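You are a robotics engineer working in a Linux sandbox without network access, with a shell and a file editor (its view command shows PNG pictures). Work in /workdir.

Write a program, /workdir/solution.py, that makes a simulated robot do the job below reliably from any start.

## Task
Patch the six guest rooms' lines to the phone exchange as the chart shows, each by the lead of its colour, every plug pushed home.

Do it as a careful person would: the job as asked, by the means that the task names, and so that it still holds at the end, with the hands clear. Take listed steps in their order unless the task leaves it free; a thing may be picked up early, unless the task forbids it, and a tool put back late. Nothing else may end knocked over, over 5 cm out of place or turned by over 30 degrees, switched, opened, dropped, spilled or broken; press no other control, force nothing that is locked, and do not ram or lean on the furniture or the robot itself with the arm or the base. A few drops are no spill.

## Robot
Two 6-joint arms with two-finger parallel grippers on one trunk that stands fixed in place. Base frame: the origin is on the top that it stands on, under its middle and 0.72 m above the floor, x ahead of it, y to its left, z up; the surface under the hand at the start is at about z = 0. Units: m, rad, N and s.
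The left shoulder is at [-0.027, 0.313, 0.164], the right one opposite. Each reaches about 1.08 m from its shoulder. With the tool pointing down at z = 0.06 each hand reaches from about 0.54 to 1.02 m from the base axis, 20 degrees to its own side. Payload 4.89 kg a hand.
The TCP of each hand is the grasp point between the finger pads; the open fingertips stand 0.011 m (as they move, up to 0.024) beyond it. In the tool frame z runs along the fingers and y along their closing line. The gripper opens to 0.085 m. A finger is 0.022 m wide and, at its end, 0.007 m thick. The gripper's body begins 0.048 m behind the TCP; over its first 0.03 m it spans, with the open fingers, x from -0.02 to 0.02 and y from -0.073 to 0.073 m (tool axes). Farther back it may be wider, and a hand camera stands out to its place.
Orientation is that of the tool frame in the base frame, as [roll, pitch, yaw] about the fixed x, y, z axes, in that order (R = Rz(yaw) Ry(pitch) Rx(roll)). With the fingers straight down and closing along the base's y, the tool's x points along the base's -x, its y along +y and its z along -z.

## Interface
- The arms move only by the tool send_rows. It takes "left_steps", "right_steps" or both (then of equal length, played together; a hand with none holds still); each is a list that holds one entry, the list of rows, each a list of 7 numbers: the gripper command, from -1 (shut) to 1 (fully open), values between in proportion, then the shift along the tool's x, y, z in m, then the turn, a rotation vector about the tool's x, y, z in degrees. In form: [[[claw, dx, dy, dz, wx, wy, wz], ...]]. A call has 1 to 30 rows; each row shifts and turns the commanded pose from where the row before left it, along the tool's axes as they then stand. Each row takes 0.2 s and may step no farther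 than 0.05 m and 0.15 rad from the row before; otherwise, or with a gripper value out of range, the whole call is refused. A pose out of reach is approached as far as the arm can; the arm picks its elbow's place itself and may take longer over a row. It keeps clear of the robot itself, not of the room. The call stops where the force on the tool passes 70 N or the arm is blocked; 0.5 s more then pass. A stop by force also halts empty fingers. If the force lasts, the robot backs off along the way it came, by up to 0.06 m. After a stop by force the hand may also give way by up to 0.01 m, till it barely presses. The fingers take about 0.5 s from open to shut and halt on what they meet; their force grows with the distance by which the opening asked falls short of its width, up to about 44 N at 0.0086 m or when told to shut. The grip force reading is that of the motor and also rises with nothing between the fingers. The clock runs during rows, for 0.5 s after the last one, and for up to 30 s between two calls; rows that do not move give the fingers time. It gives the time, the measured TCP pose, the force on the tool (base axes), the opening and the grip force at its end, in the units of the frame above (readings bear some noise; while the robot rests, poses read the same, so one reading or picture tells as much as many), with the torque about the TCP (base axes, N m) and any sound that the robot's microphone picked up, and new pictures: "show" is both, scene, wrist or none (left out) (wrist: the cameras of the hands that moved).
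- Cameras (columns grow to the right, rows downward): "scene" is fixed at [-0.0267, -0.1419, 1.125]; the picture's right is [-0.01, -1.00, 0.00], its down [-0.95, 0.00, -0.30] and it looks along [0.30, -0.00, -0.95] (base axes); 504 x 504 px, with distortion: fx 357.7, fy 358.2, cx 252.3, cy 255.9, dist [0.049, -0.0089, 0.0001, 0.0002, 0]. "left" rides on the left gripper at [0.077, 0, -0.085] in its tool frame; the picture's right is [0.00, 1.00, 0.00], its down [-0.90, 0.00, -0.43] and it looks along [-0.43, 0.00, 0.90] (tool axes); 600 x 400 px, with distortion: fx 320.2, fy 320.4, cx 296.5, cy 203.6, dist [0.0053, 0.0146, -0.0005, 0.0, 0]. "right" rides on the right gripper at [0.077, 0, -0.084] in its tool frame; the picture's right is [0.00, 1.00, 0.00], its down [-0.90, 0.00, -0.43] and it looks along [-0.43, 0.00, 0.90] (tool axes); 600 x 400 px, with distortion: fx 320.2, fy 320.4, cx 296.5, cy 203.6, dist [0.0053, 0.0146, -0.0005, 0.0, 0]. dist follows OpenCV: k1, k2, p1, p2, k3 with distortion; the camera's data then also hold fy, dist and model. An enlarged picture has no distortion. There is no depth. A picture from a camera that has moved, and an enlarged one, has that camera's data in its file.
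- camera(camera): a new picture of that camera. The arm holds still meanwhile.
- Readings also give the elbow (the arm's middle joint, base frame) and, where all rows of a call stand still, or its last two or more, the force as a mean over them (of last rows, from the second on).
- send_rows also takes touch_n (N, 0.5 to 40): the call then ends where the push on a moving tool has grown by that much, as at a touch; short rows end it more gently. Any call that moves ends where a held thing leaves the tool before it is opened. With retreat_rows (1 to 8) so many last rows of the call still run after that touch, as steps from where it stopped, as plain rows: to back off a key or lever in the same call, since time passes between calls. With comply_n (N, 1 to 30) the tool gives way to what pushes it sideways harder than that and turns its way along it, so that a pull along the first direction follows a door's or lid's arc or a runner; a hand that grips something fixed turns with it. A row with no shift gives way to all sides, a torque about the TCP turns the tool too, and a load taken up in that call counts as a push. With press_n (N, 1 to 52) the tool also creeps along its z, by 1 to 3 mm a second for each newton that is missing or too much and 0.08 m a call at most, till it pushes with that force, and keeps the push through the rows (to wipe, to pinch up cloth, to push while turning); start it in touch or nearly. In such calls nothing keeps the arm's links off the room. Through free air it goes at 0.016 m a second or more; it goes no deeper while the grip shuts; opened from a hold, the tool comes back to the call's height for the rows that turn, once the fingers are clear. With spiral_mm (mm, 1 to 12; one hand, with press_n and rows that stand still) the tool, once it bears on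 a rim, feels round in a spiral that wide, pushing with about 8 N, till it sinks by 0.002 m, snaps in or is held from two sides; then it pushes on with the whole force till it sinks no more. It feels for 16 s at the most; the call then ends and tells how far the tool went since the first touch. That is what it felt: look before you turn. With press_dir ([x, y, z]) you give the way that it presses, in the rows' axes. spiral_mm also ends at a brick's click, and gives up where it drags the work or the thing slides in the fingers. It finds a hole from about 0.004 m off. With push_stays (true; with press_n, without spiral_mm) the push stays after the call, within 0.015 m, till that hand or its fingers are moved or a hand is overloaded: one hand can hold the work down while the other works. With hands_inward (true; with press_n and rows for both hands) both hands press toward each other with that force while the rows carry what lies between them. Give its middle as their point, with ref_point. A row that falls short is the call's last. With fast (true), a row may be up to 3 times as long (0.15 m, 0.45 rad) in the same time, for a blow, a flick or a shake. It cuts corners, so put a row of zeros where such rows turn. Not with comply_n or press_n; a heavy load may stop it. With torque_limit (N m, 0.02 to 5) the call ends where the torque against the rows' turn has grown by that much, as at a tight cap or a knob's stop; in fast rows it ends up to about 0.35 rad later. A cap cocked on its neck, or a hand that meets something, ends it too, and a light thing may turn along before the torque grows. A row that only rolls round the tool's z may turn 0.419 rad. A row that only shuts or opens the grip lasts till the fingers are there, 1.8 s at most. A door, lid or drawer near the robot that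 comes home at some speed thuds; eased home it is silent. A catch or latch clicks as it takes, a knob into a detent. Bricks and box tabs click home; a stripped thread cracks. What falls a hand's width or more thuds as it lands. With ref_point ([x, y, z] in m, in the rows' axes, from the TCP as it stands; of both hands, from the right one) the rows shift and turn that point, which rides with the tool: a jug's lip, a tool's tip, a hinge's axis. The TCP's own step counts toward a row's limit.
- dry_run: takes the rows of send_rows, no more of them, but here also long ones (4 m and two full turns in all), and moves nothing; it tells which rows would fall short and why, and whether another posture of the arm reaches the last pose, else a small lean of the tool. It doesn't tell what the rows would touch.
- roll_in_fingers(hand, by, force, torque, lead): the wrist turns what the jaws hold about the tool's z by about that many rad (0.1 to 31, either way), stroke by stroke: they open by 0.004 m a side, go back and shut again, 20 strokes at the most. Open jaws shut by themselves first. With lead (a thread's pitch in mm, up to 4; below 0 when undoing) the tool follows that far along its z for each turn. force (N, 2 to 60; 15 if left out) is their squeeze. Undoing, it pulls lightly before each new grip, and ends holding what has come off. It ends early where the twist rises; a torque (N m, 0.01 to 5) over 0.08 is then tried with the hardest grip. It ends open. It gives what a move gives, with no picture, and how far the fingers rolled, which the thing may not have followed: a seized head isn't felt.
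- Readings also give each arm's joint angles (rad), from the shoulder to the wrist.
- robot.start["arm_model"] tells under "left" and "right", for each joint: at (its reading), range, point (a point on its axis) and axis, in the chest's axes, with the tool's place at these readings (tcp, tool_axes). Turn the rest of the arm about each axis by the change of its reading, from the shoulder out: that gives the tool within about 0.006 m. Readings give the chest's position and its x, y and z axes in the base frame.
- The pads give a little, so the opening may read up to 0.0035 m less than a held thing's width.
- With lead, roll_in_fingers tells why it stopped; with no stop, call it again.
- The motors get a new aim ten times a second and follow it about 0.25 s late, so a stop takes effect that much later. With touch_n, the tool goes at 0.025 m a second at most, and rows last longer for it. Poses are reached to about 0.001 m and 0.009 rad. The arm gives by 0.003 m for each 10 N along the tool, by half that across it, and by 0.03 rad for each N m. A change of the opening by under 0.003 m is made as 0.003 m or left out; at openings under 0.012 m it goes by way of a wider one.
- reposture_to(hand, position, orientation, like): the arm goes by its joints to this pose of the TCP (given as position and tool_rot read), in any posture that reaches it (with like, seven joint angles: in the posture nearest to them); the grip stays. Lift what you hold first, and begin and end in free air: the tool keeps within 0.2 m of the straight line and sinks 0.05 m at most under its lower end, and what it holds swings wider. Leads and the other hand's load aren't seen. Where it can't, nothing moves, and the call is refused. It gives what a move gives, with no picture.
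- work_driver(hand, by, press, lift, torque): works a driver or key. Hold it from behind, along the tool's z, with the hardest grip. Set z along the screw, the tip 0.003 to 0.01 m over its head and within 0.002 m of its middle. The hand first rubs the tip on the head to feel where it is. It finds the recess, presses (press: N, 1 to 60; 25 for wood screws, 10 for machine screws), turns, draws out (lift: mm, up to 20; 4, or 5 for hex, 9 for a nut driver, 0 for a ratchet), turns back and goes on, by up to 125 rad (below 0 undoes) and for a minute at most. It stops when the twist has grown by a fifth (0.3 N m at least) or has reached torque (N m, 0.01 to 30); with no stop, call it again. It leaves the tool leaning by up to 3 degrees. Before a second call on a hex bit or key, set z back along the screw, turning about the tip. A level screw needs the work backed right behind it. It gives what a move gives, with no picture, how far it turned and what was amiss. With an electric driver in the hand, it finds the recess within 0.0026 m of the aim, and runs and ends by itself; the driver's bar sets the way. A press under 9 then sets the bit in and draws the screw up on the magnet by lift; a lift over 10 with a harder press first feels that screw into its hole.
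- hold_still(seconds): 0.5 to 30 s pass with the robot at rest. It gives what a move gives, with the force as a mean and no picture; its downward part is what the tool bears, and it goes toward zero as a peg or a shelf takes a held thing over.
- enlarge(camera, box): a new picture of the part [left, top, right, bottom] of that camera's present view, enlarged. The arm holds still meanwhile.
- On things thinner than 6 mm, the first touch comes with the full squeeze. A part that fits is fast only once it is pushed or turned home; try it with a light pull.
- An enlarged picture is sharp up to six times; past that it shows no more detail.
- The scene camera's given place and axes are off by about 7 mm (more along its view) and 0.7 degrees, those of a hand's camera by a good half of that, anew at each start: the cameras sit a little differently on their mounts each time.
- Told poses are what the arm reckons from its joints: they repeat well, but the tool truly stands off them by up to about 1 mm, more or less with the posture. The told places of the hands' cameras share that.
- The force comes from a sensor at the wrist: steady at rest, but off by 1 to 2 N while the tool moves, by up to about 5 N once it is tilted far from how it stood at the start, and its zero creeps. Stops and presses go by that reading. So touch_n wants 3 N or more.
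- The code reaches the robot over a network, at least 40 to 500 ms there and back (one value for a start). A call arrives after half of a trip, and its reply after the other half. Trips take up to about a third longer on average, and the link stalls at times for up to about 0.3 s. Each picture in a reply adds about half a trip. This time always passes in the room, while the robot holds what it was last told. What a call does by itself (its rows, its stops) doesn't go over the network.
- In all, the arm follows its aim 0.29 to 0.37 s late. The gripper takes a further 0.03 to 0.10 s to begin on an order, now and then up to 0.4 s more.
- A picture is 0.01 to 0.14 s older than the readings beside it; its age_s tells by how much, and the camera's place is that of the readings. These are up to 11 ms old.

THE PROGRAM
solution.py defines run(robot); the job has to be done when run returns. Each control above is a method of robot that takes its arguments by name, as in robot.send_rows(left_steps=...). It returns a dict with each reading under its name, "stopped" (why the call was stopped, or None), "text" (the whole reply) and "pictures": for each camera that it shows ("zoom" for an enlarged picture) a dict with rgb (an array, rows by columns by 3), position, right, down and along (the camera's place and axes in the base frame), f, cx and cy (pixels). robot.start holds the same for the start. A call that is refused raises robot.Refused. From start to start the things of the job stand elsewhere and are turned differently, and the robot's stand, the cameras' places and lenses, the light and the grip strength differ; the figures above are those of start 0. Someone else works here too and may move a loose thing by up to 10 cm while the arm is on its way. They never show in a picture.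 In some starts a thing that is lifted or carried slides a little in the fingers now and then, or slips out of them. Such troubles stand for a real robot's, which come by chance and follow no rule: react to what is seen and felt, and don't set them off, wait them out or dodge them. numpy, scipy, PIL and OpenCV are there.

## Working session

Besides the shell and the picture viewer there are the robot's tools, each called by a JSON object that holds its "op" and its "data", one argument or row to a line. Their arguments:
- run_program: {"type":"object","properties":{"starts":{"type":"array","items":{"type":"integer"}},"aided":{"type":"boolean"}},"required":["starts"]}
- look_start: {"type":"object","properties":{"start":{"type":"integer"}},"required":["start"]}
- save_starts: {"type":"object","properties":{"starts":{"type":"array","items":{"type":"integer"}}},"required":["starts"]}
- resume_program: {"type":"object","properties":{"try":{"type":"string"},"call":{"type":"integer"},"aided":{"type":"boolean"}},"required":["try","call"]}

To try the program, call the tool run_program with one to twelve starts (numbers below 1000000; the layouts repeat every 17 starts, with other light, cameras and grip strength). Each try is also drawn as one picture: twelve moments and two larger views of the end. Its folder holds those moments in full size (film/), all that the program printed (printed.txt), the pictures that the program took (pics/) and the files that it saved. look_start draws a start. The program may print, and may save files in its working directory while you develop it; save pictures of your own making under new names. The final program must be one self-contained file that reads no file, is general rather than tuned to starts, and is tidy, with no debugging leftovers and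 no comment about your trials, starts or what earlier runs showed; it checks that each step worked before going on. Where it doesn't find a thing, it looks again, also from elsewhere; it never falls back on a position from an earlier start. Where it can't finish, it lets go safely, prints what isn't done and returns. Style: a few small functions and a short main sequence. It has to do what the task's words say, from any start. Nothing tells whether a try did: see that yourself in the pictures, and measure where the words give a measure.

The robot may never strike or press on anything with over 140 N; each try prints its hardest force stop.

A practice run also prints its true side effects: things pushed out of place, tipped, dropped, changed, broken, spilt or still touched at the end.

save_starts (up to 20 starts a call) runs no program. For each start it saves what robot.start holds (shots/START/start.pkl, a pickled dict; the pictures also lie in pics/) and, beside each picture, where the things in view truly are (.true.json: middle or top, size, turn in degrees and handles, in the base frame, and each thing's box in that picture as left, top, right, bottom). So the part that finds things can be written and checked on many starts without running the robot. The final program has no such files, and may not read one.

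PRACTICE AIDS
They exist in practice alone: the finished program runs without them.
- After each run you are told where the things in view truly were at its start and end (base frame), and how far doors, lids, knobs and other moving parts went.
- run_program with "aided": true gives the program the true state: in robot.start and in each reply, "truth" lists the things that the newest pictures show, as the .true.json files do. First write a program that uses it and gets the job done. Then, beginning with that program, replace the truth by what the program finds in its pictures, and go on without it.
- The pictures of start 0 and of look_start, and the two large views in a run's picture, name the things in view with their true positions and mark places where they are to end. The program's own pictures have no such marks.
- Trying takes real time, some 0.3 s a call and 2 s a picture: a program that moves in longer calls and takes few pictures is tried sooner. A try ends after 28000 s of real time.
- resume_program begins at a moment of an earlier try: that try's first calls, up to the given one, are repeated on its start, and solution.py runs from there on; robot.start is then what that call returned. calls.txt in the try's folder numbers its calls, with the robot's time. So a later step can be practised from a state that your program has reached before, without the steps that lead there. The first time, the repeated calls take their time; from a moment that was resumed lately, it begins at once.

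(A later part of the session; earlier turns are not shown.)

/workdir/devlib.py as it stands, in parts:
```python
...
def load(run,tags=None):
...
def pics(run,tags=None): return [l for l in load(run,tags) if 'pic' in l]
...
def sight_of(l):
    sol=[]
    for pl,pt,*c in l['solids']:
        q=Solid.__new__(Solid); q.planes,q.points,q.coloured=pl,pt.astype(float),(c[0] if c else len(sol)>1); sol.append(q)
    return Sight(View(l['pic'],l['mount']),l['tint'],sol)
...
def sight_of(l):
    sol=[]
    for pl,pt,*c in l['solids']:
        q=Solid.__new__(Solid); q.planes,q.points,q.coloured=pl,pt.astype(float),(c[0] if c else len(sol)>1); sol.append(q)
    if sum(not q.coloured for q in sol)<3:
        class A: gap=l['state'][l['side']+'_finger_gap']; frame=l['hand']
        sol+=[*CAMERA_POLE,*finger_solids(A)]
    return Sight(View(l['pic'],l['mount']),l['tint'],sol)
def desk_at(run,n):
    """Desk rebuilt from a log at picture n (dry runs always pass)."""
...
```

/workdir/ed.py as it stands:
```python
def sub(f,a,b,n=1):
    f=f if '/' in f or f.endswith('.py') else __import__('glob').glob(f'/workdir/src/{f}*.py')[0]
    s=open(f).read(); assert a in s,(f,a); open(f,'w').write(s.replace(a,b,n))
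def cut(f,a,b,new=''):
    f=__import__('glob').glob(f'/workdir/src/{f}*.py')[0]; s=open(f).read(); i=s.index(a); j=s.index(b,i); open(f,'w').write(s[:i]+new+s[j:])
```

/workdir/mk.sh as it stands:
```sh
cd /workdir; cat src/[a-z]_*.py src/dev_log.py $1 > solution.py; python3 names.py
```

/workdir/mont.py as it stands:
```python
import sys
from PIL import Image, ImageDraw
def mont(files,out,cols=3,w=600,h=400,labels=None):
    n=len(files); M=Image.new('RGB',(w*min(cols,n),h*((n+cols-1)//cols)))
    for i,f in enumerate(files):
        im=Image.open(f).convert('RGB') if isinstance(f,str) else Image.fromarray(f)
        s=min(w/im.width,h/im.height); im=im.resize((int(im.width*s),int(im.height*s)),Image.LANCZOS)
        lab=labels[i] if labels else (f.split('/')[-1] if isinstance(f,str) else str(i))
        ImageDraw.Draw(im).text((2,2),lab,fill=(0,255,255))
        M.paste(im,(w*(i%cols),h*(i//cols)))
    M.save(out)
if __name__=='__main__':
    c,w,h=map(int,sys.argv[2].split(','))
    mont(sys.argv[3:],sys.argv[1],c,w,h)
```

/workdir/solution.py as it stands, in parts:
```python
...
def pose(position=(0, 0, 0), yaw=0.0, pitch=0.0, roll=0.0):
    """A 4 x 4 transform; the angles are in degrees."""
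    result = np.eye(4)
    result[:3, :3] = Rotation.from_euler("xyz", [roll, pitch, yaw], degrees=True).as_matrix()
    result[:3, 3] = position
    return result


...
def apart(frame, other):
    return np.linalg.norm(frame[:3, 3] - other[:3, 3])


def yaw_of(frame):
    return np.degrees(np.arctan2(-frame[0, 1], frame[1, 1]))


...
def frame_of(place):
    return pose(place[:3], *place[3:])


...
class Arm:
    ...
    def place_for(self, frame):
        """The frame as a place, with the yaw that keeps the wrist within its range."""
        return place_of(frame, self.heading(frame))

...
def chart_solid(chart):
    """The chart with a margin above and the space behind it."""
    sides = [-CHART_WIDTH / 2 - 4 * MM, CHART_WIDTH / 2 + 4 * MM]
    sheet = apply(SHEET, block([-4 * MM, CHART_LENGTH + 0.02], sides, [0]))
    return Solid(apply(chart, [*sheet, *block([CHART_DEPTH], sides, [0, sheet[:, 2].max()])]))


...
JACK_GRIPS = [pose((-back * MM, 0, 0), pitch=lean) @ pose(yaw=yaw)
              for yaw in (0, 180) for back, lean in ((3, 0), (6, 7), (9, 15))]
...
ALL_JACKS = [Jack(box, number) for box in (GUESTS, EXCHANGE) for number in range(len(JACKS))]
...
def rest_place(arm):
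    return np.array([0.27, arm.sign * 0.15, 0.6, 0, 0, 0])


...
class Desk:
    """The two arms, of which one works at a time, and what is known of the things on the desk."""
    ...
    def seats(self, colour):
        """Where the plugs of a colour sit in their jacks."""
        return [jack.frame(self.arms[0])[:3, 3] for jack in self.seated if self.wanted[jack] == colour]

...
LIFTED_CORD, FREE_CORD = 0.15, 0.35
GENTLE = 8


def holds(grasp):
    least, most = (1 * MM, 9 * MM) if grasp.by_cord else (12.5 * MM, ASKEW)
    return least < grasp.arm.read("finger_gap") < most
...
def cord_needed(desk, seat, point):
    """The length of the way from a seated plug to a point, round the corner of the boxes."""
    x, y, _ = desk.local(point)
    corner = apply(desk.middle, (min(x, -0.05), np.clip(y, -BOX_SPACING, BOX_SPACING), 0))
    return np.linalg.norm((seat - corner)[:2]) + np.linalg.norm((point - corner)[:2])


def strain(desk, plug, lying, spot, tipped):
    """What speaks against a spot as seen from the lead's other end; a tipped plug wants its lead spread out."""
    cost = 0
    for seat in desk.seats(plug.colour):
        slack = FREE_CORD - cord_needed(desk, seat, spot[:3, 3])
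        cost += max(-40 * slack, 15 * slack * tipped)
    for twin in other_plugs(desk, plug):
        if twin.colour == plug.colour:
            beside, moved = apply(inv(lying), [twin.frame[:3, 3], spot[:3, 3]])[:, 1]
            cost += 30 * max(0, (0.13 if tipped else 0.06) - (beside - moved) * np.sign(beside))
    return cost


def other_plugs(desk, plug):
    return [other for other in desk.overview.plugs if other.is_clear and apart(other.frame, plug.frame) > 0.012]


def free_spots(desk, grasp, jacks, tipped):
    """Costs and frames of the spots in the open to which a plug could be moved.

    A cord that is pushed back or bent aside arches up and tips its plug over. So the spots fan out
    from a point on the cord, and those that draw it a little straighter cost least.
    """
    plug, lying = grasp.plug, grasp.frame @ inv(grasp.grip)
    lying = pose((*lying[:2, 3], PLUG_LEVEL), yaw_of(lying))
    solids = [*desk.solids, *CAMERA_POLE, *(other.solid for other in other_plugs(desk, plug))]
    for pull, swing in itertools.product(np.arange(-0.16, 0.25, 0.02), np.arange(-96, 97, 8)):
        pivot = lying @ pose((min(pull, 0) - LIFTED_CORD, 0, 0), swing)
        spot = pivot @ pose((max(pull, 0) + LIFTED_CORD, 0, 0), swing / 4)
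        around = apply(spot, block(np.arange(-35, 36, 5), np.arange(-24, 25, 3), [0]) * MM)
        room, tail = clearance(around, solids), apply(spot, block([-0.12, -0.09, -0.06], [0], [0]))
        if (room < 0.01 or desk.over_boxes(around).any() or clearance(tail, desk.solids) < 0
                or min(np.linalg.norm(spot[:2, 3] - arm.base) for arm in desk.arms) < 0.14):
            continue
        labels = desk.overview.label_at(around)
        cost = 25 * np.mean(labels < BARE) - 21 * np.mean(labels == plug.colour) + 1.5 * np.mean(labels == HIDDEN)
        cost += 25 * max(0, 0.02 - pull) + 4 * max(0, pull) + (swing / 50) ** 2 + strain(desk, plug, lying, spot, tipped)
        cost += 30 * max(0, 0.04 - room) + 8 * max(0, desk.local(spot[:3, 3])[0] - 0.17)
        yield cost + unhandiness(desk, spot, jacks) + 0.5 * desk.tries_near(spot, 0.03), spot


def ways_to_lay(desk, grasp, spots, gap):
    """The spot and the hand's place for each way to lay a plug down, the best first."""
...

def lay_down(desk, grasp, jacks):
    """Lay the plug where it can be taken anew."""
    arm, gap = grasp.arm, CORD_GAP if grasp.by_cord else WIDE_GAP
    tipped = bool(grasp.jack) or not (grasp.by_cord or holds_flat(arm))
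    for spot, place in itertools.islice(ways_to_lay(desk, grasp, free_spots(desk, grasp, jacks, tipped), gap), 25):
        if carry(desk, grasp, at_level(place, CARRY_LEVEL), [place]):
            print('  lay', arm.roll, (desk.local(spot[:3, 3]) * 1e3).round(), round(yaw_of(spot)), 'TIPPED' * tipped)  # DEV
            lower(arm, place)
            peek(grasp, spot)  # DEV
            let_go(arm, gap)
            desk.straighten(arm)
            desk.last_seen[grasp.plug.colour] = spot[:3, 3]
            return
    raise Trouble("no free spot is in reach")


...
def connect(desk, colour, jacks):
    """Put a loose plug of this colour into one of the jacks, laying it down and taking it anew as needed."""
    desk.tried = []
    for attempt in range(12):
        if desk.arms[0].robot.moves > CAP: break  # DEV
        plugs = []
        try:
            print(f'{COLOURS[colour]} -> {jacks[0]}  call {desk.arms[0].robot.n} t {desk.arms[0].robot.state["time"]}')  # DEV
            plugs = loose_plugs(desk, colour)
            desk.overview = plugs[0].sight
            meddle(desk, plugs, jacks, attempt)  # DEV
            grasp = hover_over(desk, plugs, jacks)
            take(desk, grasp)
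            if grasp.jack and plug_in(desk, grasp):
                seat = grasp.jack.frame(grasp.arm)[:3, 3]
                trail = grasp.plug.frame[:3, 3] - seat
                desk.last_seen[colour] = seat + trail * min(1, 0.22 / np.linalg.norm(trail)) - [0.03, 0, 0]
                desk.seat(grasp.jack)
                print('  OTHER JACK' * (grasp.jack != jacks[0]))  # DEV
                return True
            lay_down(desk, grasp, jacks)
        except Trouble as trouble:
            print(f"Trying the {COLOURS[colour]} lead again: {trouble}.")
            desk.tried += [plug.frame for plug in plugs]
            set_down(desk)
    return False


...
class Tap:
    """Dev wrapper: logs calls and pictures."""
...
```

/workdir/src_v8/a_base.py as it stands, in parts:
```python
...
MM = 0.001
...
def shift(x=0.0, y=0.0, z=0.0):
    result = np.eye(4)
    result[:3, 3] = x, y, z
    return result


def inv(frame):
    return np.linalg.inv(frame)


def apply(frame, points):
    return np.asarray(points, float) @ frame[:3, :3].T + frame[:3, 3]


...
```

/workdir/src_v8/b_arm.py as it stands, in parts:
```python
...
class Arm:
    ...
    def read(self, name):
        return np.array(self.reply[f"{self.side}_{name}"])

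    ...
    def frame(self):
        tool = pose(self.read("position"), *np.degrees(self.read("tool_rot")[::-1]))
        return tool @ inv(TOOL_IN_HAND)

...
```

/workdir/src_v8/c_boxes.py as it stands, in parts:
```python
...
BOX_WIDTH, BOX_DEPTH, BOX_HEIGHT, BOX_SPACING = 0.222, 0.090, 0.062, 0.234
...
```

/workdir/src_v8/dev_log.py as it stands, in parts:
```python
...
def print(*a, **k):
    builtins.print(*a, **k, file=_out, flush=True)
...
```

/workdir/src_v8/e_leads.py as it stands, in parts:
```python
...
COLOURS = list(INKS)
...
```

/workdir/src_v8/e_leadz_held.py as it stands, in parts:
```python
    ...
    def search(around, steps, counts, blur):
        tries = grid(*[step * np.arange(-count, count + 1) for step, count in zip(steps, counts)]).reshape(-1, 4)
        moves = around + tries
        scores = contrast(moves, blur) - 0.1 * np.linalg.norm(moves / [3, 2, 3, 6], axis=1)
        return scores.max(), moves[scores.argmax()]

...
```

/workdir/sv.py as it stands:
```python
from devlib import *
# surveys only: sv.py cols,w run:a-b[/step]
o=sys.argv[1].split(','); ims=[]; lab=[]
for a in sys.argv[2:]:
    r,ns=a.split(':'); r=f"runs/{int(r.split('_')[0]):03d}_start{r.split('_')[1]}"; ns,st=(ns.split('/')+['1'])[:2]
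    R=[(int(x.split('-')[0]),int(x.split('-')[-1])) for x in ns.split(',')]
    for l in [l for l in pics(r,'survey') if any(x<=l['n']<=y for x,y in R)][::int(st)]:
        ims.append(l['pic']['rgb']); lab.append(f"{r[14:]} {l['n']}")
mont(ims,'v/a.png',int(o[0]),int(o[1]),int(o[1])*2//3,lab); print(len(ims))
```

View /workdir/v/a.png

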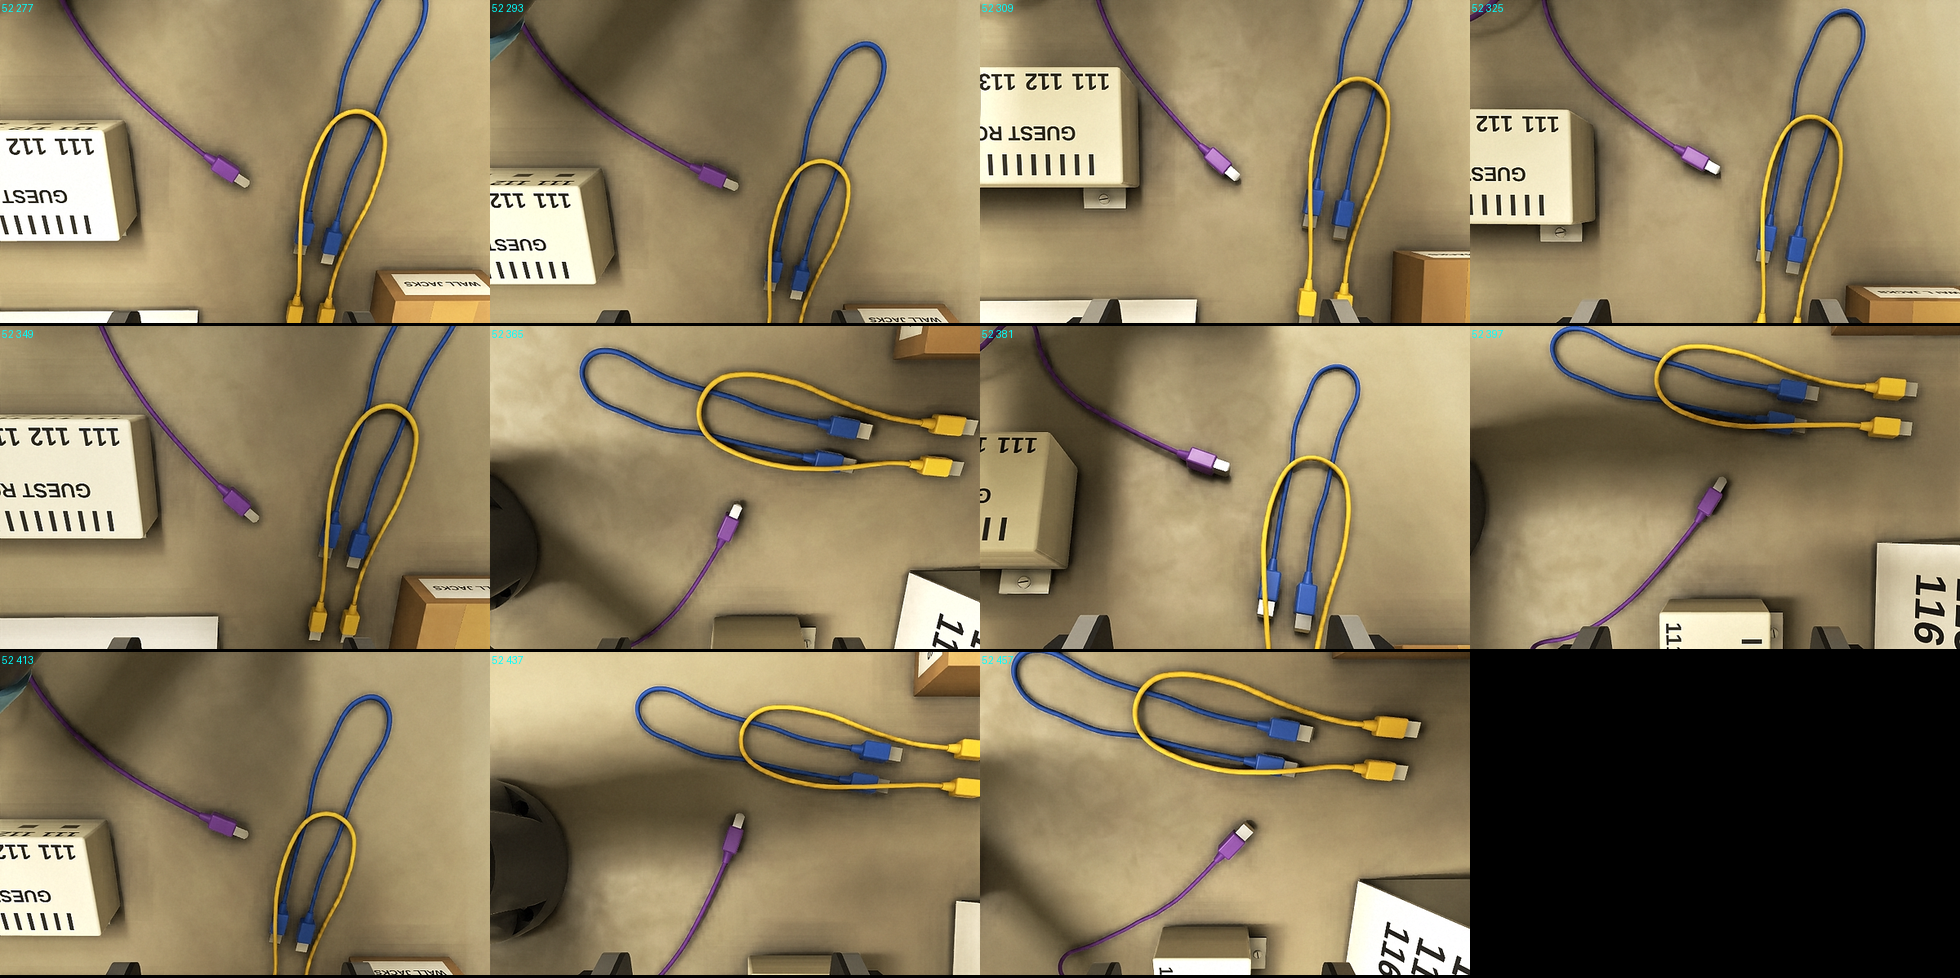

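```bash
cd /workdir && cat > t29.py <<'E'
from devlib import *
import multiprocessing as mp
def one(d):
    out=[]
    L=[l for l in pics(d,'survey') if 'solids' in l]; T=open(d+'/out.txt').read(); P=re.split(r'\n(?=\w+ -> )',T)[1:]
    for ci,c in enumerate(COLOURS):
        ps=[p for p in P if p.startswith(c)]; k=next((i for i,p in enumerate(ps) if ' in at' in p),None)
        if k is None or k+1>=len(ps): continue
        n=int(re.search(r'call (\d+)',ps[k])[1]); g=re.search(r'grasp .*?\[(.*?)\]',ps[k])
        l=next((l for l in L if n<l['n']<n+60),None)
        if l is None or not g: continue
        g=np.array(g[1].split(),float)*MM; mid=l['boxes'][0]@shift(y=-BOX_SPACING/2); S=sight_of(l)
        pl=sorted([p for p in S.plugs if p.colour==ci and p.score>.45],key=lambda p:np.linalg.norm(p.frame[:3,3]-apply(mid,g)))
        if len(pl)<2: rel=None
        else: rel=apply(inv(pl[0].frame),pl[1].frame[:3,3])[1]*np.sign(g[1])
        seq=''
        for p in ps[k+1:]:
            t=re.search(r'took ([\d.]+)',p); t=float(t[1]) if t else 0
            seq+='a' if t>.0157 else 'S' if .012<t<.01445 else 'f' if t>.012 else 'c'
        g2=re.search(r'grasp .*?(\[.*?\] \[.*?\])',ps[k+1])
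        out.append((d[5:],c,'?' if rel is None else 'inner' if rel>0 else 'OUTER',k,'OTHER' in ps[k],seq,g2 and g2[1]))
    return out
if __name__=='__main__':
    ds=[d[:-8] for d in sorted(glob.glob('runs/0*/log.pkl')) if int(d[5:8]) in(15,16,18,21,23,24)]
    R=sum(mp.Pool(2).map(one,ds),[]); pickle.dump(R,open('v/cross.pkl','wb'))
    for r in R:
        if r[2]!='inner' or 'S' in r[5] or 'a' in r[5]: print(*r)
    print(len(R),sum(r[2]=='inner' for r in R))
E
OMP_NUM_THREADS=1 python3 t29.py
```

```text
015_start0 green OUTER 0 False f [  13. -277.    7.] [-26.   0.   0.]
015_start0 purple OUTER 0 False f [-103.  205.    7.] [68.  0.  0.]
015_start3 green OUTER 0 False f [ -38. -224.    7.] [-43.   0.  10.]
015_start5 red OUTER 0 False ff [ 102. -303.    7.] [-32.   0.   0.]
015_start5 green OUTER 0 False f [ -65. -268.    7.] [-53.   0.   0.]
015_start6 purple OUTER 0 False cccfff [-36. 192.   8.] [ 43. -25.   0.]
016_start10 green OUTER 0 False f [ -63. -242.    7.] [-53.   0.   0.]
016_start10 purple OUTER 0 False f [-69. 203.   7.] [54.  7. -0.]
016_start12 yellow OUTER 0 False f [163. 362.   7.] [75.  0.  0.]
016_start12 green OUTER 0 False ffff [ -43. -258.    7.] [-54.   0.   0.]
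016_start12 white ? 0 False cccccccccccccc None
016_start13 green OUTER 0 False cf [ -81. -191.    3.] [-32.   0.   0.]
016_start15 red inner 0 False fSSf [  12. -309.    7.] [-39.   0.   0.]
016_start15 green OUTER 0 False ff [  20. -276.    7.] [-30.  15.   0.]
016_start15 purple inner 0 False af [-19. 243.   9.] [ 51.   0. -20.]
018_start16 green OUTER 0 False f [ -61. -250.    7.] [-51.   0.   0.]
018_start16 purple OUTER 0 False f [150. 138.   7.] [45.  0.  0.]
018_start18 yellow inner 0 False cSSff [ 27. 376.   3.] [23.  0.  0.]
018_start18 green inner 0 False a [  44. -268.    9.] [ 4.  0. 20.]
018_start18 blue inner 1 False SSff [ -3. 335.   7.] [51.  7.  0.]
018_start18 purple OUTER 0 False f [-38. 235.   7.] [ 56.   0. -10.]
018_start18 white ? 0 False f [-130. -226.    7.] [-71.   0.   0.]
018_start25 green OUTER 0 False f [ 140. -247.    7.] [-39.   0.   0.]
018_start25 purple OUTER 0 False f [-102.  205.    7.] [66.  0.  0.]
018_start26 purple OUTER 0 False f [-102.  199.    7.] [68.  0.  0.]
021_start11 blue inner 8 False aacScScccccc [-179.  -20.    7.] [-92.   0.   0.]
021_start19 blue OUTER 0 False f [-79. 287.   7.] [79.  0.  0.]
021_start20 green OUTER 0 False f [ -50. -220.    7.] [-43.   0.  10.]
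021_start22 yellow inner 0 False fScccccccccc [129. 372.  10.] [19. 38.  0.]
021_start23 purple OUTER 0 False cf [-54. 198.   3.] [35.  0.  0.]
021_start24 red OUTER 1 False Scacf [ -16. -302.    7.] [-51.   7.  -0.]
021_start27 green OUTER 0 False f [ -63. -245.    7.] [-56.   0.   0.]
021_start27 purple OUTER 0 False f [-99. 207.   7.] [56.  0.  0.]
021_start32 green OUTER 0 False f [  20. -276.    7.] [-30.   0.  10.]
023_start34 yellow inner 0 False cfffffffffSc [-90. 409.   8.] [ 56.   0. -20.]
023_start34 green OUTER 0 False cf [ -43. -258.    3.] [-3.  0.  0.]
023_start34 purple OUTER 0 False ccffffffaaaaccccc [-110.  178.    8.] [ 64.   0. -20.]
023_start36 blue OUTER 0 False ff [-82. 271.   7.] [84.  0.  0.]
023_start37 green OUTER 0 False cf [ -55. -204.    8.] [-43.   0.  20.]
023_start37 purple ? 11 False cf [-22. 328.   6.] [54. 12. -0.]
023_start39 red OUTER 0 False ff [ -91. -105.    7.] [-26.   0.   0.]
023_start39 purple OUTER 1 False ffScScScSSSSffSSSccScScScf [116. 233.   7.] [-6.  0.  0.]
023_start42 green OUTER 0 False ff [ 127. -257.    7.] [-45.   0.   0.]
023_start42 purple OUTER 0 False ff [-102.  202.    7.] [69.  0.  0.]
023_start43 green OUTER 0 False cf [  17. -260.    8.] [-6.  0. 20.]
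023_start43 purple OUTER 1 False ff [-75. 220.   7.] [62.  0.  0.]
023_start45 red OUTER 7 False fScfffffffffcfffffffcfffcfffff [ 117. -270.    7.] [-84.   0.   0.]
023_start45 white OUTER 0 False ff [  44. -390.    7.] [-32.   0.   0.]
023_start46 yellow OUTER 1 False ff [ 37. 430.   7.] [79.  0.  0.]
023_start46 green OUTER 1 False cf [ -44. -202.    8.] [-45.   0.  20.]
023_start48 green OUTER 0 False cff [-113. -166.    3.] [-26.   0.   0.]
023_start50 green OUTER 0 False ff [ -61. -250.    7.] [-53.   0.   0.]
023_start50 purple OUTER 0 False ff [151. 141.   7.] [45.  0.  0.]
024_start51 green OUTER 0 False cf [ -35. -258.    3.] [-1.  0.  0.]
024_start51 purple OUTER 0 False f [-99. 198.   7.] [68.  0.  0.]
024_start52 purple OUTER 0 False SSSSSSSSSSSf [-26. 243.  10.] [ 49. -38.   0.]
024_start55 purple ? 2 False f [-208.  227.    7.] [113.   0.   0.]
024_start56 red ? 0 False f [ -92. -184.    7.] [-62.   0.   0.]
024_start57 purple OUTER 0 False cf [-47. 204.   3.] [35.  0.  0.]
024_start61 green OUTER 0 False f [ -65. -246.    7.] [-56.   0.   0.]
024_start61 purple OUTER 0 False f [-101.  206.    7.] [56.  0.  0.]
024_start63 green OUTER 0 False f [ -43. -261.    7.] [-54.   0.   0.]
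024_start63 purple inner 0 False af [ 10. 262.  11.] [ 23.  25. -11.]
024_start65 green OUTER 0 False ccccf [-134. -151.    3.] [-28.   0.   0.]
024_start66 green OUTER 0 False f [  20. -273.    7.] [-30.   0.  10.]
279 223
```

```bash
cd /workdir && cat > rs.py <<'E'
"""rs.py RUN CALL 'code': build solution.py that resumes with the logged knowledge."""
from devlib import *
import os,textwrap
run,n,code=sys.argv[1],int(sys.argv[2]),sys.argv[3]
L=pics(run); desk,S,l=desk_at(run,n); st=pickle.load(open('shots/0/start.pkl','rb'))
K={s:[x for x in L if x['side']==s and x.get('tint') is not None][0] for s in('left','right')}
T=open('runs/'+run+'/out.txt').read(); m=re.findall(r'chart \S+ \[\s*(\S+)\s+(\S+)\s*\] (\S+)',T)[-1]
seen={}
for x in [x for x in L if x['tag']=='survey' and x['n']<=l['n']][:4]+[l]:
    seen.update({p.colour:p.frame[:3,3].tolist() for p in sight_of(x).plugs if p.is_clear})
D=dict(arms={s:[K[s]['mount'].tolist(),np.array(K[s]['boxes']).tolist(),K[s]['tint'].tolist()] for s in K},chart=[float(v) for v in m],
  model={s:{'point':np.array(st['arm_model'][s]['point']).tolist()} for s in K},seen=seen,
  hands=[[(a.side=='right',[i for i,g in enumerate(JACK_GRIPS) if g is h][0]) for a,h in desk.hands[j]] for j in ALL_JACKS],
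  wanted=[desk.wanted[j] for j in ALL_JACKS],seated=[j in desk.seated for j in ALL_JACKS])
open('v/x.txt','w').write(f'''
D = {D!r}
def run(robot):
    robot = Tap(robot); now = robot.hold_still(seconds=0.5); robot.start = dict(now, arm_model=D['model'])
    desk = Desk(robot); robot.desk = desk; robot.n += {n}
    for a in desk.arms:
        a.mount, a.boxes, a.table_tint = map(np.array, D['arms'][a.side]); a.aim = a.place_for(a.frame); a.gap = float(a.read('finger_gap').clip(0.018, 0.085))
        if apart(a.frame, frame_of(rest_place(a))) < 0.02: desk.working.discard(a)
    b = np.mean(desk.arms[1].boxes, 0); desk.middle = pose((*b[:2, 3], 0), yaw_of(b))
    desk.solids = [*map(box_solid, desk.arms[1].boxes), chart_solid(pose((*D['chart'][:2], 0), D['chart'][2]))]
    desk.last_seen = {{c: np.array(p) for c, p in D['seen'].items()}}
    for j, h, w, s in zip(ALL_JACKS, D['hands'], D['wanted'], D['seated']):
        desk.hands[j] = [(desk.arms[r], JACK_GRIPS[i]) for r, i in h]; desk.wanted[j] = w
        if s: desk.seat(j)
'''+textwrap.indent(code,'    ')+'\n')
os.system('sh mk.sh v/x.txt'); print(D['seated'])
E
cat > e7.py <<'E'
from ed import *
cut('g_','def strain(','def other_plugs','''def strain(desk, plug, lying, spot, shape):
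    """How ill a spot suits the lead's other end. `shape`, if any, is the span and spread to give the lead."""
    span, spread = shape or (FREE_CORD, 0.06)
    cost = 0
    for seat in desk.seats(plug.colour):
        slack = span - cord_needed(desk, seat, spot[:3, 3])
        cost += 40 * (abs(slack) if shape else max(0, -slack))
    for twin in other_plugs(desk, plug):
        if twin.colour == plug.colour:
            beside, moved = apply(inv(lying), [twin.frame[:3, 3], spot[:3, 3]])[:, 1]
            cost += 30 * max(0, spread - (beside - moved) * np.sign(beside))
    return cost


''')
sub('g_','def free_spots(desk, grasp, jacks, tipped)','def free_spots(desk, grasp, jacks, shape)')
sub('g_','lying, spot, tipped)','lying, spot, shape)')
sub('g_','''    for spot, place in itertools.islice(ways_to_lay(desk, grasp, free_spots(desk, grasp, jacks, tipped), gap), 25):''','''    spots = free_spots(desk, grasp, jacks, next(shapes) if tipped else None)
    for spot, place in itertools.islice(ways_to_lay(desk, grasp, spots, gap), 25):''')
sub('g_','''def lay_down(desk, grasp, jacks):
    """Lay the plug where it can be taken anew."""''','''def lay_down(desk, grasp, jacks, shapes):
    """Lay the plug where it can be taken anew; if its cord had tipped it, give the lead the next shape."""''')
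sub('g_','lay_down(desk, grasp, jacks)\n','lay_down(desk, grasp, jacks, shapes)\n')
sub('g_','    desk.tried = []\n    for attempt','    desk.tried, shapes = [], itertools.cycle(LEAD_SHAPES)\n    for attempt')
sub('g_','GENTLE = 8\n','''GENTLE = 8

# Shapes to give a lead whose plug lies tipped: how far it is drawn from a seated end, or spread from a loose one.
LEAD_SHAPES = [(0.36, 0.13), (0.39, 0.19), (0.24, 0.08), (0.41, 0.24), (0.3, 0.16)]
''')
E
PYTHONPATH=. python3 e7.py; sed -n 268,273p runs/024_start52/calls.txt | cut -c1-150
python3 rs.py 024_start52 271 '
global CAP
CAP = 40
LEAD_SHAPES[:] = [(0.39, 0.1)]
connect(desk, PURPLE, [Jack(1, 3)])
desk.survey(apply(desk.middle, (-0.08, 0.15, 0)), 0.17)'
```

```text
268 258.1 s send_rows
269 262.9 s send_rows
270 263.2 s dry_run
271 265.7 s send_rows
272 266.0 s dry_run
273 266.3 s dry_run
[False, False, False, False, False, True, False, False, False, False, False, False]
```

{"op": "resume_program", "data": {
  "try": "024_start52",
  "call": 271,
  "aided": true
}}

```text
start 52: the program ran to its end; ended at 386 s after 49 calls; force stops 0; side effects: none; picture: runs/025_start52/film.png
truly, at the start (base frame, m): red patch lead middle [0.341, -0.225, 0.003]; red phone plug middle [0.465, -0.242, 0.007], turned -105.0 degrees; red phone plug middle [0.456, -0.274, 0.007], turned -105.0 degrees; yellow patch lead middle [0.385, 0.519, 0.007]; yellow phone plug middle [0.509, 0.521, 0.007], turned -95.0 degrees; yellow phone plug middle [0.505, 0.487, 0.007], turned -95.0 degrees; green patch lead middle [0.36, -0.156, 0.003]; green phone plug middle [0.481, -0.121, 0.007], turned -82.0 degrees; green phone plug middle [0.486, -0.155, 0.007], turned -82.0 degrees; blue patch lead middle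 [0.295, 0.534, 0.003]; blue phone plug middle [0.421, 0.519, 0.007], turned -100.0 degrees; blue phone plug middle [0.411, 0.491, 0.007], turned -100.0 degrees; white patch lead middle [0.189, -0.312, 0.003]; white phone plug middle [0.311, -0.342, 0.007], turned -112.0 degrees; white phone plug middle [0.299, -0.374, 0.007], turned -112.0 degrees; purple patch lead middle [0.283, 0.461, 0.003]
truly, at the end (base frame, m): red patch lead middle [0.341, -0.225, 0.003]; red phone plug middle [0.465, -0.242, 0.007], turned -105.0 degrees; red phone plug middle [0.456, -0.274, 0.007], turned -105.0 degrees; yellow patch lead middle [0.385, 0.519, 0.007]; yellow phone plug middle [0.509, 0.521, 0.007], turned -95.0 degrees; yellow phone plug middle [0.505, 0.487, 0.007], turned -95.0 degrees; green patch lead middle [0.36, -0.156, 0.003]; green phone plug middle [0.481, -0.121, 0.007], turned -82.0 degrees; green phone plug middle [0.486, -0.155, 0.007], turned -82.0 degrees; blue patch lead middle [0.295, 0.534, 0.003]; blue phone plug middle [0.421, 0.519, 0.007], turned -100.0 degrees; blue phone plug middle [0.411, 0.491, 0.007], turned -100.0 degrees; white patch lead middle [0.189, -0.312, 0.003]; white phone plug middle [0.311, -0.342, 0.007], turned -112.0 degrees; white phone plug middle [0.299, -0.374, 0.007], turned -112.0 degrees; purple patch lead middle [0.188, 0.045, 0.023]
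```

```bash
cd /workdir; cut -c1-150 runs/025_start52/out.txt | grep -v push; python3 sv.py 3,640 25_52:0-900; python3 rs.py 024_start52 271 '
global CAP
CAP = 40
LEAD_SHAPES[:] = [(0.24, 0.1)]
connect(desk, PURPLE, [Jack(1, 3)])
desk.survey(apply(desk.middle, (-0.08, 0.15, 0)), 0.17)'
```

```text
purple -> exchange D  call 274 t 266.9
  grasp left direct score 0.90 [ 39. 312.   7.] [56.  0.  0.] 0.026000000000000002 
  took 0.0141 28.7
  lay 0.6 0 [103. 313.   7.] 36 TIPPED
purple -> exchange D  call 293 t 313.4
  grasp left direct score 0.94 [105. 297.   7.] [37.  0.  0.] 0.026000000000000002 
  took 0.0152 28.8
  held 0.94 x -1.6 z 0.7 pitch -1.4 gap 0.0147 
  in at 0.0 0.0

3
[False, False, False, False, False, True, False, False, False, False, False, False]
```

{"op": "resume_program", "data": {
  "try": "024_start52",
  "call": 271,
  "aided": true
}}

```text
start 52: the program ran to its end; ended at 411 s after 71 calls; force stops 0; side effects: none; picture: runs/026_start52/film.png
truly, at the start (base frame, m): red patch lead middle [0.341, -0.225, 0.003]; red phone plug middle [0.465, -0.242, 0.007], turned -105.0 degrees; red phone plug middle [0.456, -0.274, 0.007], turned -105.0 degrees; yellow patch lead middle [0.385, 0.519, 0.007]; yellow phone plug middle [0.509, 0.521, 0.007], turned -95.0 degrees; yellow phone plug middle [0.505, 0.487, 0.007], turned -95.0 degrees; green patch lead middle [0.36, -0.156, 0.003]; green phone plug middle [0.481, -0.121, 0.007], turned -82.0 degrees; green phone plug middle [0.486, -0.155, 0.007], turned -82.0 degrees; blue patch lead middle [0.295, 0.534, 0.003]; blue phone plug middle [0.421, 0.519, 0.007], turned -100.0 degrees; blue phone plug middle [0.411, 0.491, 0.007], turned -100.0 degrees;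 white patch lead middle [0.189, -0.312, 0.003]; white phone plug middle [0.311, -0.342, 0.007], turned -112.0 degrees; white phone plug middle [0.299, -0.374, 0.007], turned -112.0 degrees; purple patch lead middle [0.283, 0.461, 0.003]
truly, at the end (base frame, m): red patch lead middle [0.341, -0.225, 0.003]; red phone plug middle [0.465, -0.242, 0.007], turned -105.0 degrees; red phone plug middle [0.456, -0.274, 0.007], turned -105.0 degrees; yellow patch lead middle [0.385, 0.519, 0.007]; yellow phone plug middle [0.509, 0.521, 0.007], turned -95.0 degrees; yellow phone plug middle [0.505, 0.487, 0.007], turned -95.0 degrees; green patch lead middle [0.36, -0.156, 0.003]; green phone plug middle [0.481, -0.121, 0.007], turned -82.0 degrees; green phone plug middle [0.486, -0.155, 0.007], turned -82.0 degrees; blue patch lead middle [0.295, 0.534, 0.003]; blue phone plug middle [0.421, 0.519, 0.007], turned -100.0 degrees; blue phone plug middle [0.411, 0.491, 0.007], turned -100.0 degrees; white patch lead middle [0.189, -0.312, 0.003]; white phone plug middle [0.311, -0.342, 0.007], turned -112.0 degrees; white phone plug middle [0.299, -0.374, 0.007], turned -112.0 degrees; purple patch lead middle [0.168, 0.199, 0.008]
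```

```bash
cd /workdir; cut -c1-150 runs/026_start52/out.txt | grep -v push; python3 sv.py 4,490 25_52:0-900 26_52:0-900
```

```text
purple -> exchange D  call 274 t 266.9
  grasp left direct score 0.90 [ 40. 312.   7.] [54.  0.  0.] 0.026000000000000002 true [-268.1 -126.4   23. ] 90
  took 0.0141 28.7
  lay 4.0 0 [  4. 334.   7.] 74 TIPPED
purple -> exchange D  call 293 t 313.0
  grasp left direct score 0.90 [  0. 321.   7.] [68.  7.  0.] 0.026000000000000002 true [-287.   -99.3   23. ] 90
  took 0.0141 28.5
  lay 3.7 20 [-60. 281.   7.] 88 TIPPED
purple -> exchange D  call 317 t 353.8
  grasp right direct score 0.91 [-63. 277.   7.] [71.  0.  0.] 0.026000000000000002 true [-226.9 -130.1   23. ] 90
  took 0.0141 28.9
  lay 1.9 0 [-116.  250.    7.] 91 TIPPED
7
```

View /workdir/v/a.png

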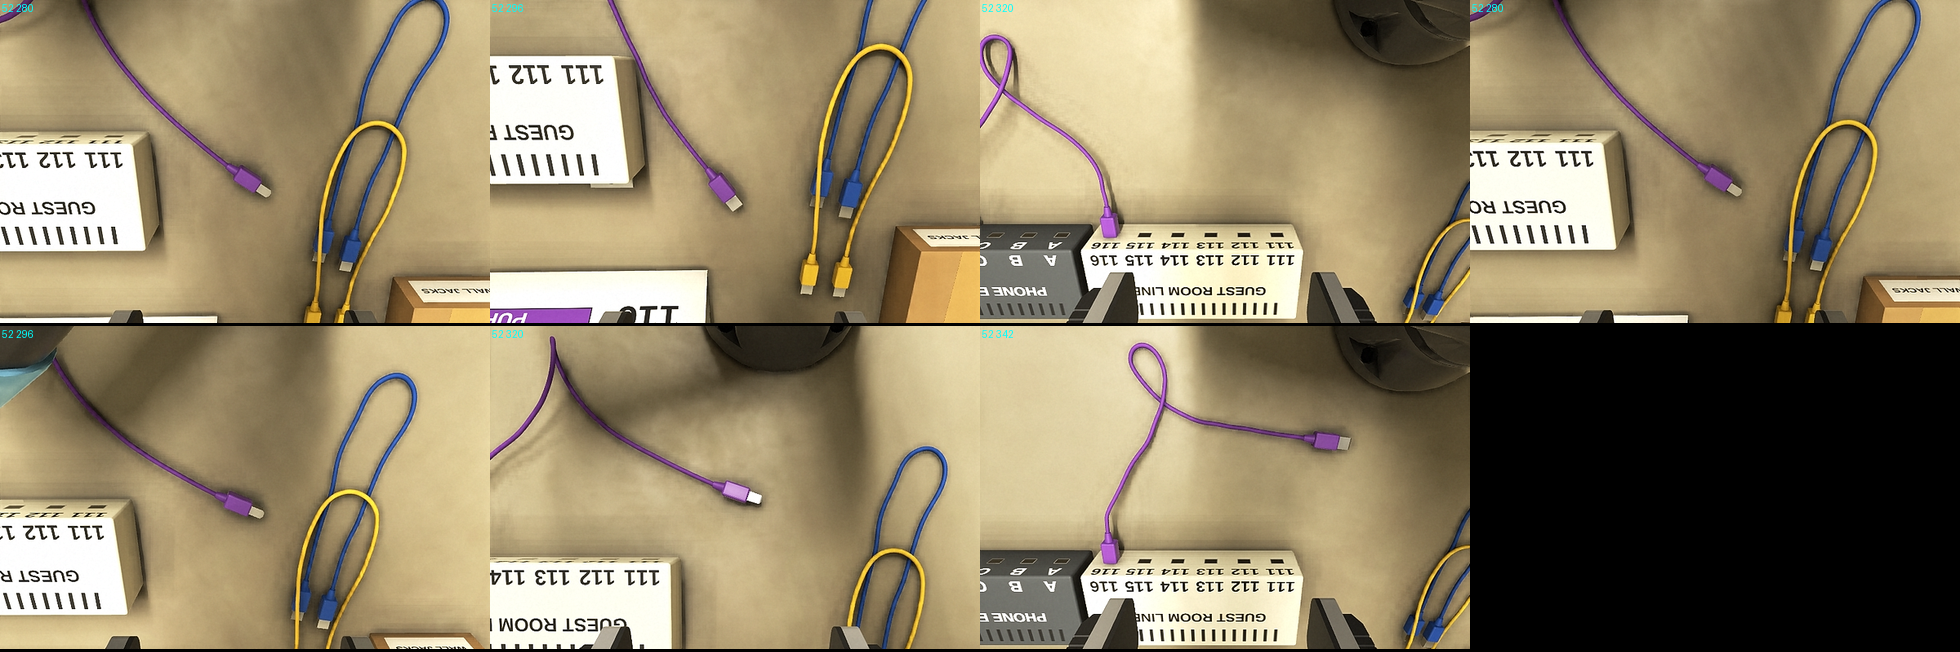

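```bash
cd /workdir && PYTHONPATH=. python3 - <<'E'
from ed import *
sub('g_','[(0.36, 0.13), (0.39, 0.19), (0.24, 0.08), (0.41, 0.24), (0.3, 0.16)]','[(0.385, 0.13), (0.22, 0.2), (0.41, 0.08), (0.3, 0.25), (0.17, 0.16)]')
sub('g_','cost += 40 * (abs(slack) if shape else max(0, -slack))','cost += 70 * abs(slack) if shape else 40 * max(0, -slack)')
E
for r in 65 62 55 63 64; do python3 lg.py 24_$r | cut -c1-330; done
```

```text
== runs/024_start65
   !! 9 ['left hand out of reach, approached as far as the arm can: row 2 (row 2: the arm would meet the other arm; short by 0.019 m and 0.0 rad)']
green>113@459 | left cord 0.00 [-134 -151 3] [-28 0 0] 0.018000000000000002 | took 0.0023 32.2 | !! 476 touch | !! 480 touch | T: the lead did not come up in the fingers.
green>113@484 | left cord 0.00 [-117 -131 3] [-43 0 0] 0.018000000000000002 | took 0.003 32.8 | lay 0.2 0 [-96 -215 7] -63
green>113@509 | left cord 0.00 [-131 -183 3] [-17 0 0] 0.018000000000000002 | !! 552 ['left hand out of reach, approached as far as the arm can: row 12 (row 12: the arm would meet the other arm; short by 0.005 m and 0.0 rad)'] | T: something is in the way of the fingers.
green>113@553 | left cord 0.00 [-118 -159 3] [-36 0 0] 0.018000000000000002 | took 0.003 32.8 | lay 0.7 0 [33 -321 7] -46
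LEFT [] 698 1037.1
== runs/024_start62
   !! 28 ["left hand out of reach, approached as far as the arm can: row 16 (row 16: the arm would meet the robot's body; short by 0.003 m and 0.0 rad)"]
blue>114@363 | right cord 0.00 [-66 131 3] [52 0 0] 0.018000000000000002 | took 0.0036 22.3 | T: no free spot is in reach.
blue>114@666 | right cord 0.00 [-76 119 6] [41 12 0] 0.018000000000000002 | took 0.0032 22.8 | lay 5.7 20 [-114 32 7] 21
purple>D@1007 | left relay 0.94 [108 248 7] [6 12 0] 0.026000000000000002 | took 0.0149 23.1 | lay 1.5 0 [89 308 7] 36
LEFT [] 1255 1171.4
== runs/024_start55
   !! 9 ['left hand out of reach, approached as far as the arm can: row 2 (row 2: the arm would meet the other arm; short by 0.018 m and 0.0 rad)']
purple>116@338 | left cord 0.77 [-120 207 3] [55 0 0] 0.018000000000000002 | took 0.0029 33.0 | lay 0.3 0 [-152 281 7] 85
purple>116@354 | left direct 0.92 [-66 227 7] [45 0 0] 0.026000000000000002 | took 0.0141 33.1 | lay 1.6 0 [62 297 7] 35 TIPPED
green>E@422 | right direct 0.95 [65 -286 7] [-30 0 0] 0.02 | took 0.0147 33.3 | held 0.09 x -1.5 z -4.0 pitch -13.4 gap 0.0147 | in at 0.0 1.7
white>F@523 | right direct 0.93 [-46 -464 7] [39 7 0] 0.02 | took 0.0147 32.6 | held 0.13 x -2.9 z 2.2 pitch -7.2 gap 0.0147 | in at 0.0 3.4
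LEFT [] 608 1010.3
== runs/024_start63
yellow>112@241 | left direct 0.69 [218 346 7] [21 0 0] 0.02 | took 0.0147 35.4 | lay 1.1 0 [110 446 7] 161 TIPPED
yellow>112@264 | left cord 0.00 [71 528 3] [-90 0 0] 0.018000000000000002 | took 0.0032 35.8 | lay 0.6 0 [30 474 7] -110
purple>D@356 | left relay 0.88 [10 262 11] [23 25 -11] 0.02 | took 0.0161 35.6 | lay 0.8 0 [81 298 7] 28
white>F@502 | right cord 0.73 [33 -429 3] [13 0 0] 0.018000000000000002 | took 0.0023 36.1 | lay 0.5 0 [55 -354 7] 43
LEFT [] 631 1005.5
== runs/024_start64
red>111@446 | right cord 0.00 [12 -274 6] [-18 12 -0] 0.018000000000000002 | took 0.0032 29.6 | lay 0.8 0 [17 -391 7] -68
red>111@462 | left cord 0.00 [-28 -330 3] [-49 0 0] 0.018000000000000002 | took 0.0029 29.9 | lay 0.8 0 [-43 -406 7] -79
LEFT [] 583 953.0
```

```bash
cd /workdir && python3 sv.py 4,490 24_65:440-580 24_62:363-720 24_63:241-300 24_64:446-500 24_55:338-385; awk '$1>244 && $1<264' runs/024_start63/dry.txt | cut -c1-200
```

```text
18
253 left hand would fall short: row 23, 24, 25 (row 23: joint 6 at its end (1 is at the shoulder); short by 0.01 m and 0.157 rad; another posture of the arm reaches the last pose)
254 left hand would fall short: row 21, 22 (row 21: joint 6 at its end (1 is at the shoulder); short by 0.006 m and 0.087 rad; another posture of the arm reaches the last pose)
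255 left hand would fall short: row 24, 25 (row 24: joint 6 at its end (1 is at the shoulder); short by 0.012 m and 0.192 rad; another posture of the arm reaches the last pose)
256 left hand would fall short: row 18 (row 18: joint 6 at its end (1 is at the shoulder); short by 0.003 m and 0.035 rad; another posture of the arm reaches the last pose)
257 left hand would fall short: row 22, 23 (row 22: joint 6 at its end (1 is at the shoulder); short by 0.01 m and 0.122 rad; another posture of the arm reaches the last pose)
258 left hand would fall short: row 24 (row 24: joint 6 at its end (1 is at the shoulder); short by 0.004 m and 0.035 rad; another posture of the arm reaches the last pose)
259 left hand would fall short: row 18, 19, 20 (row 18: joint 6 at its end (1 is at the shoulder); short by 0.013 m and 0.122 rad; another posture of the arm reaches the last pose)
```

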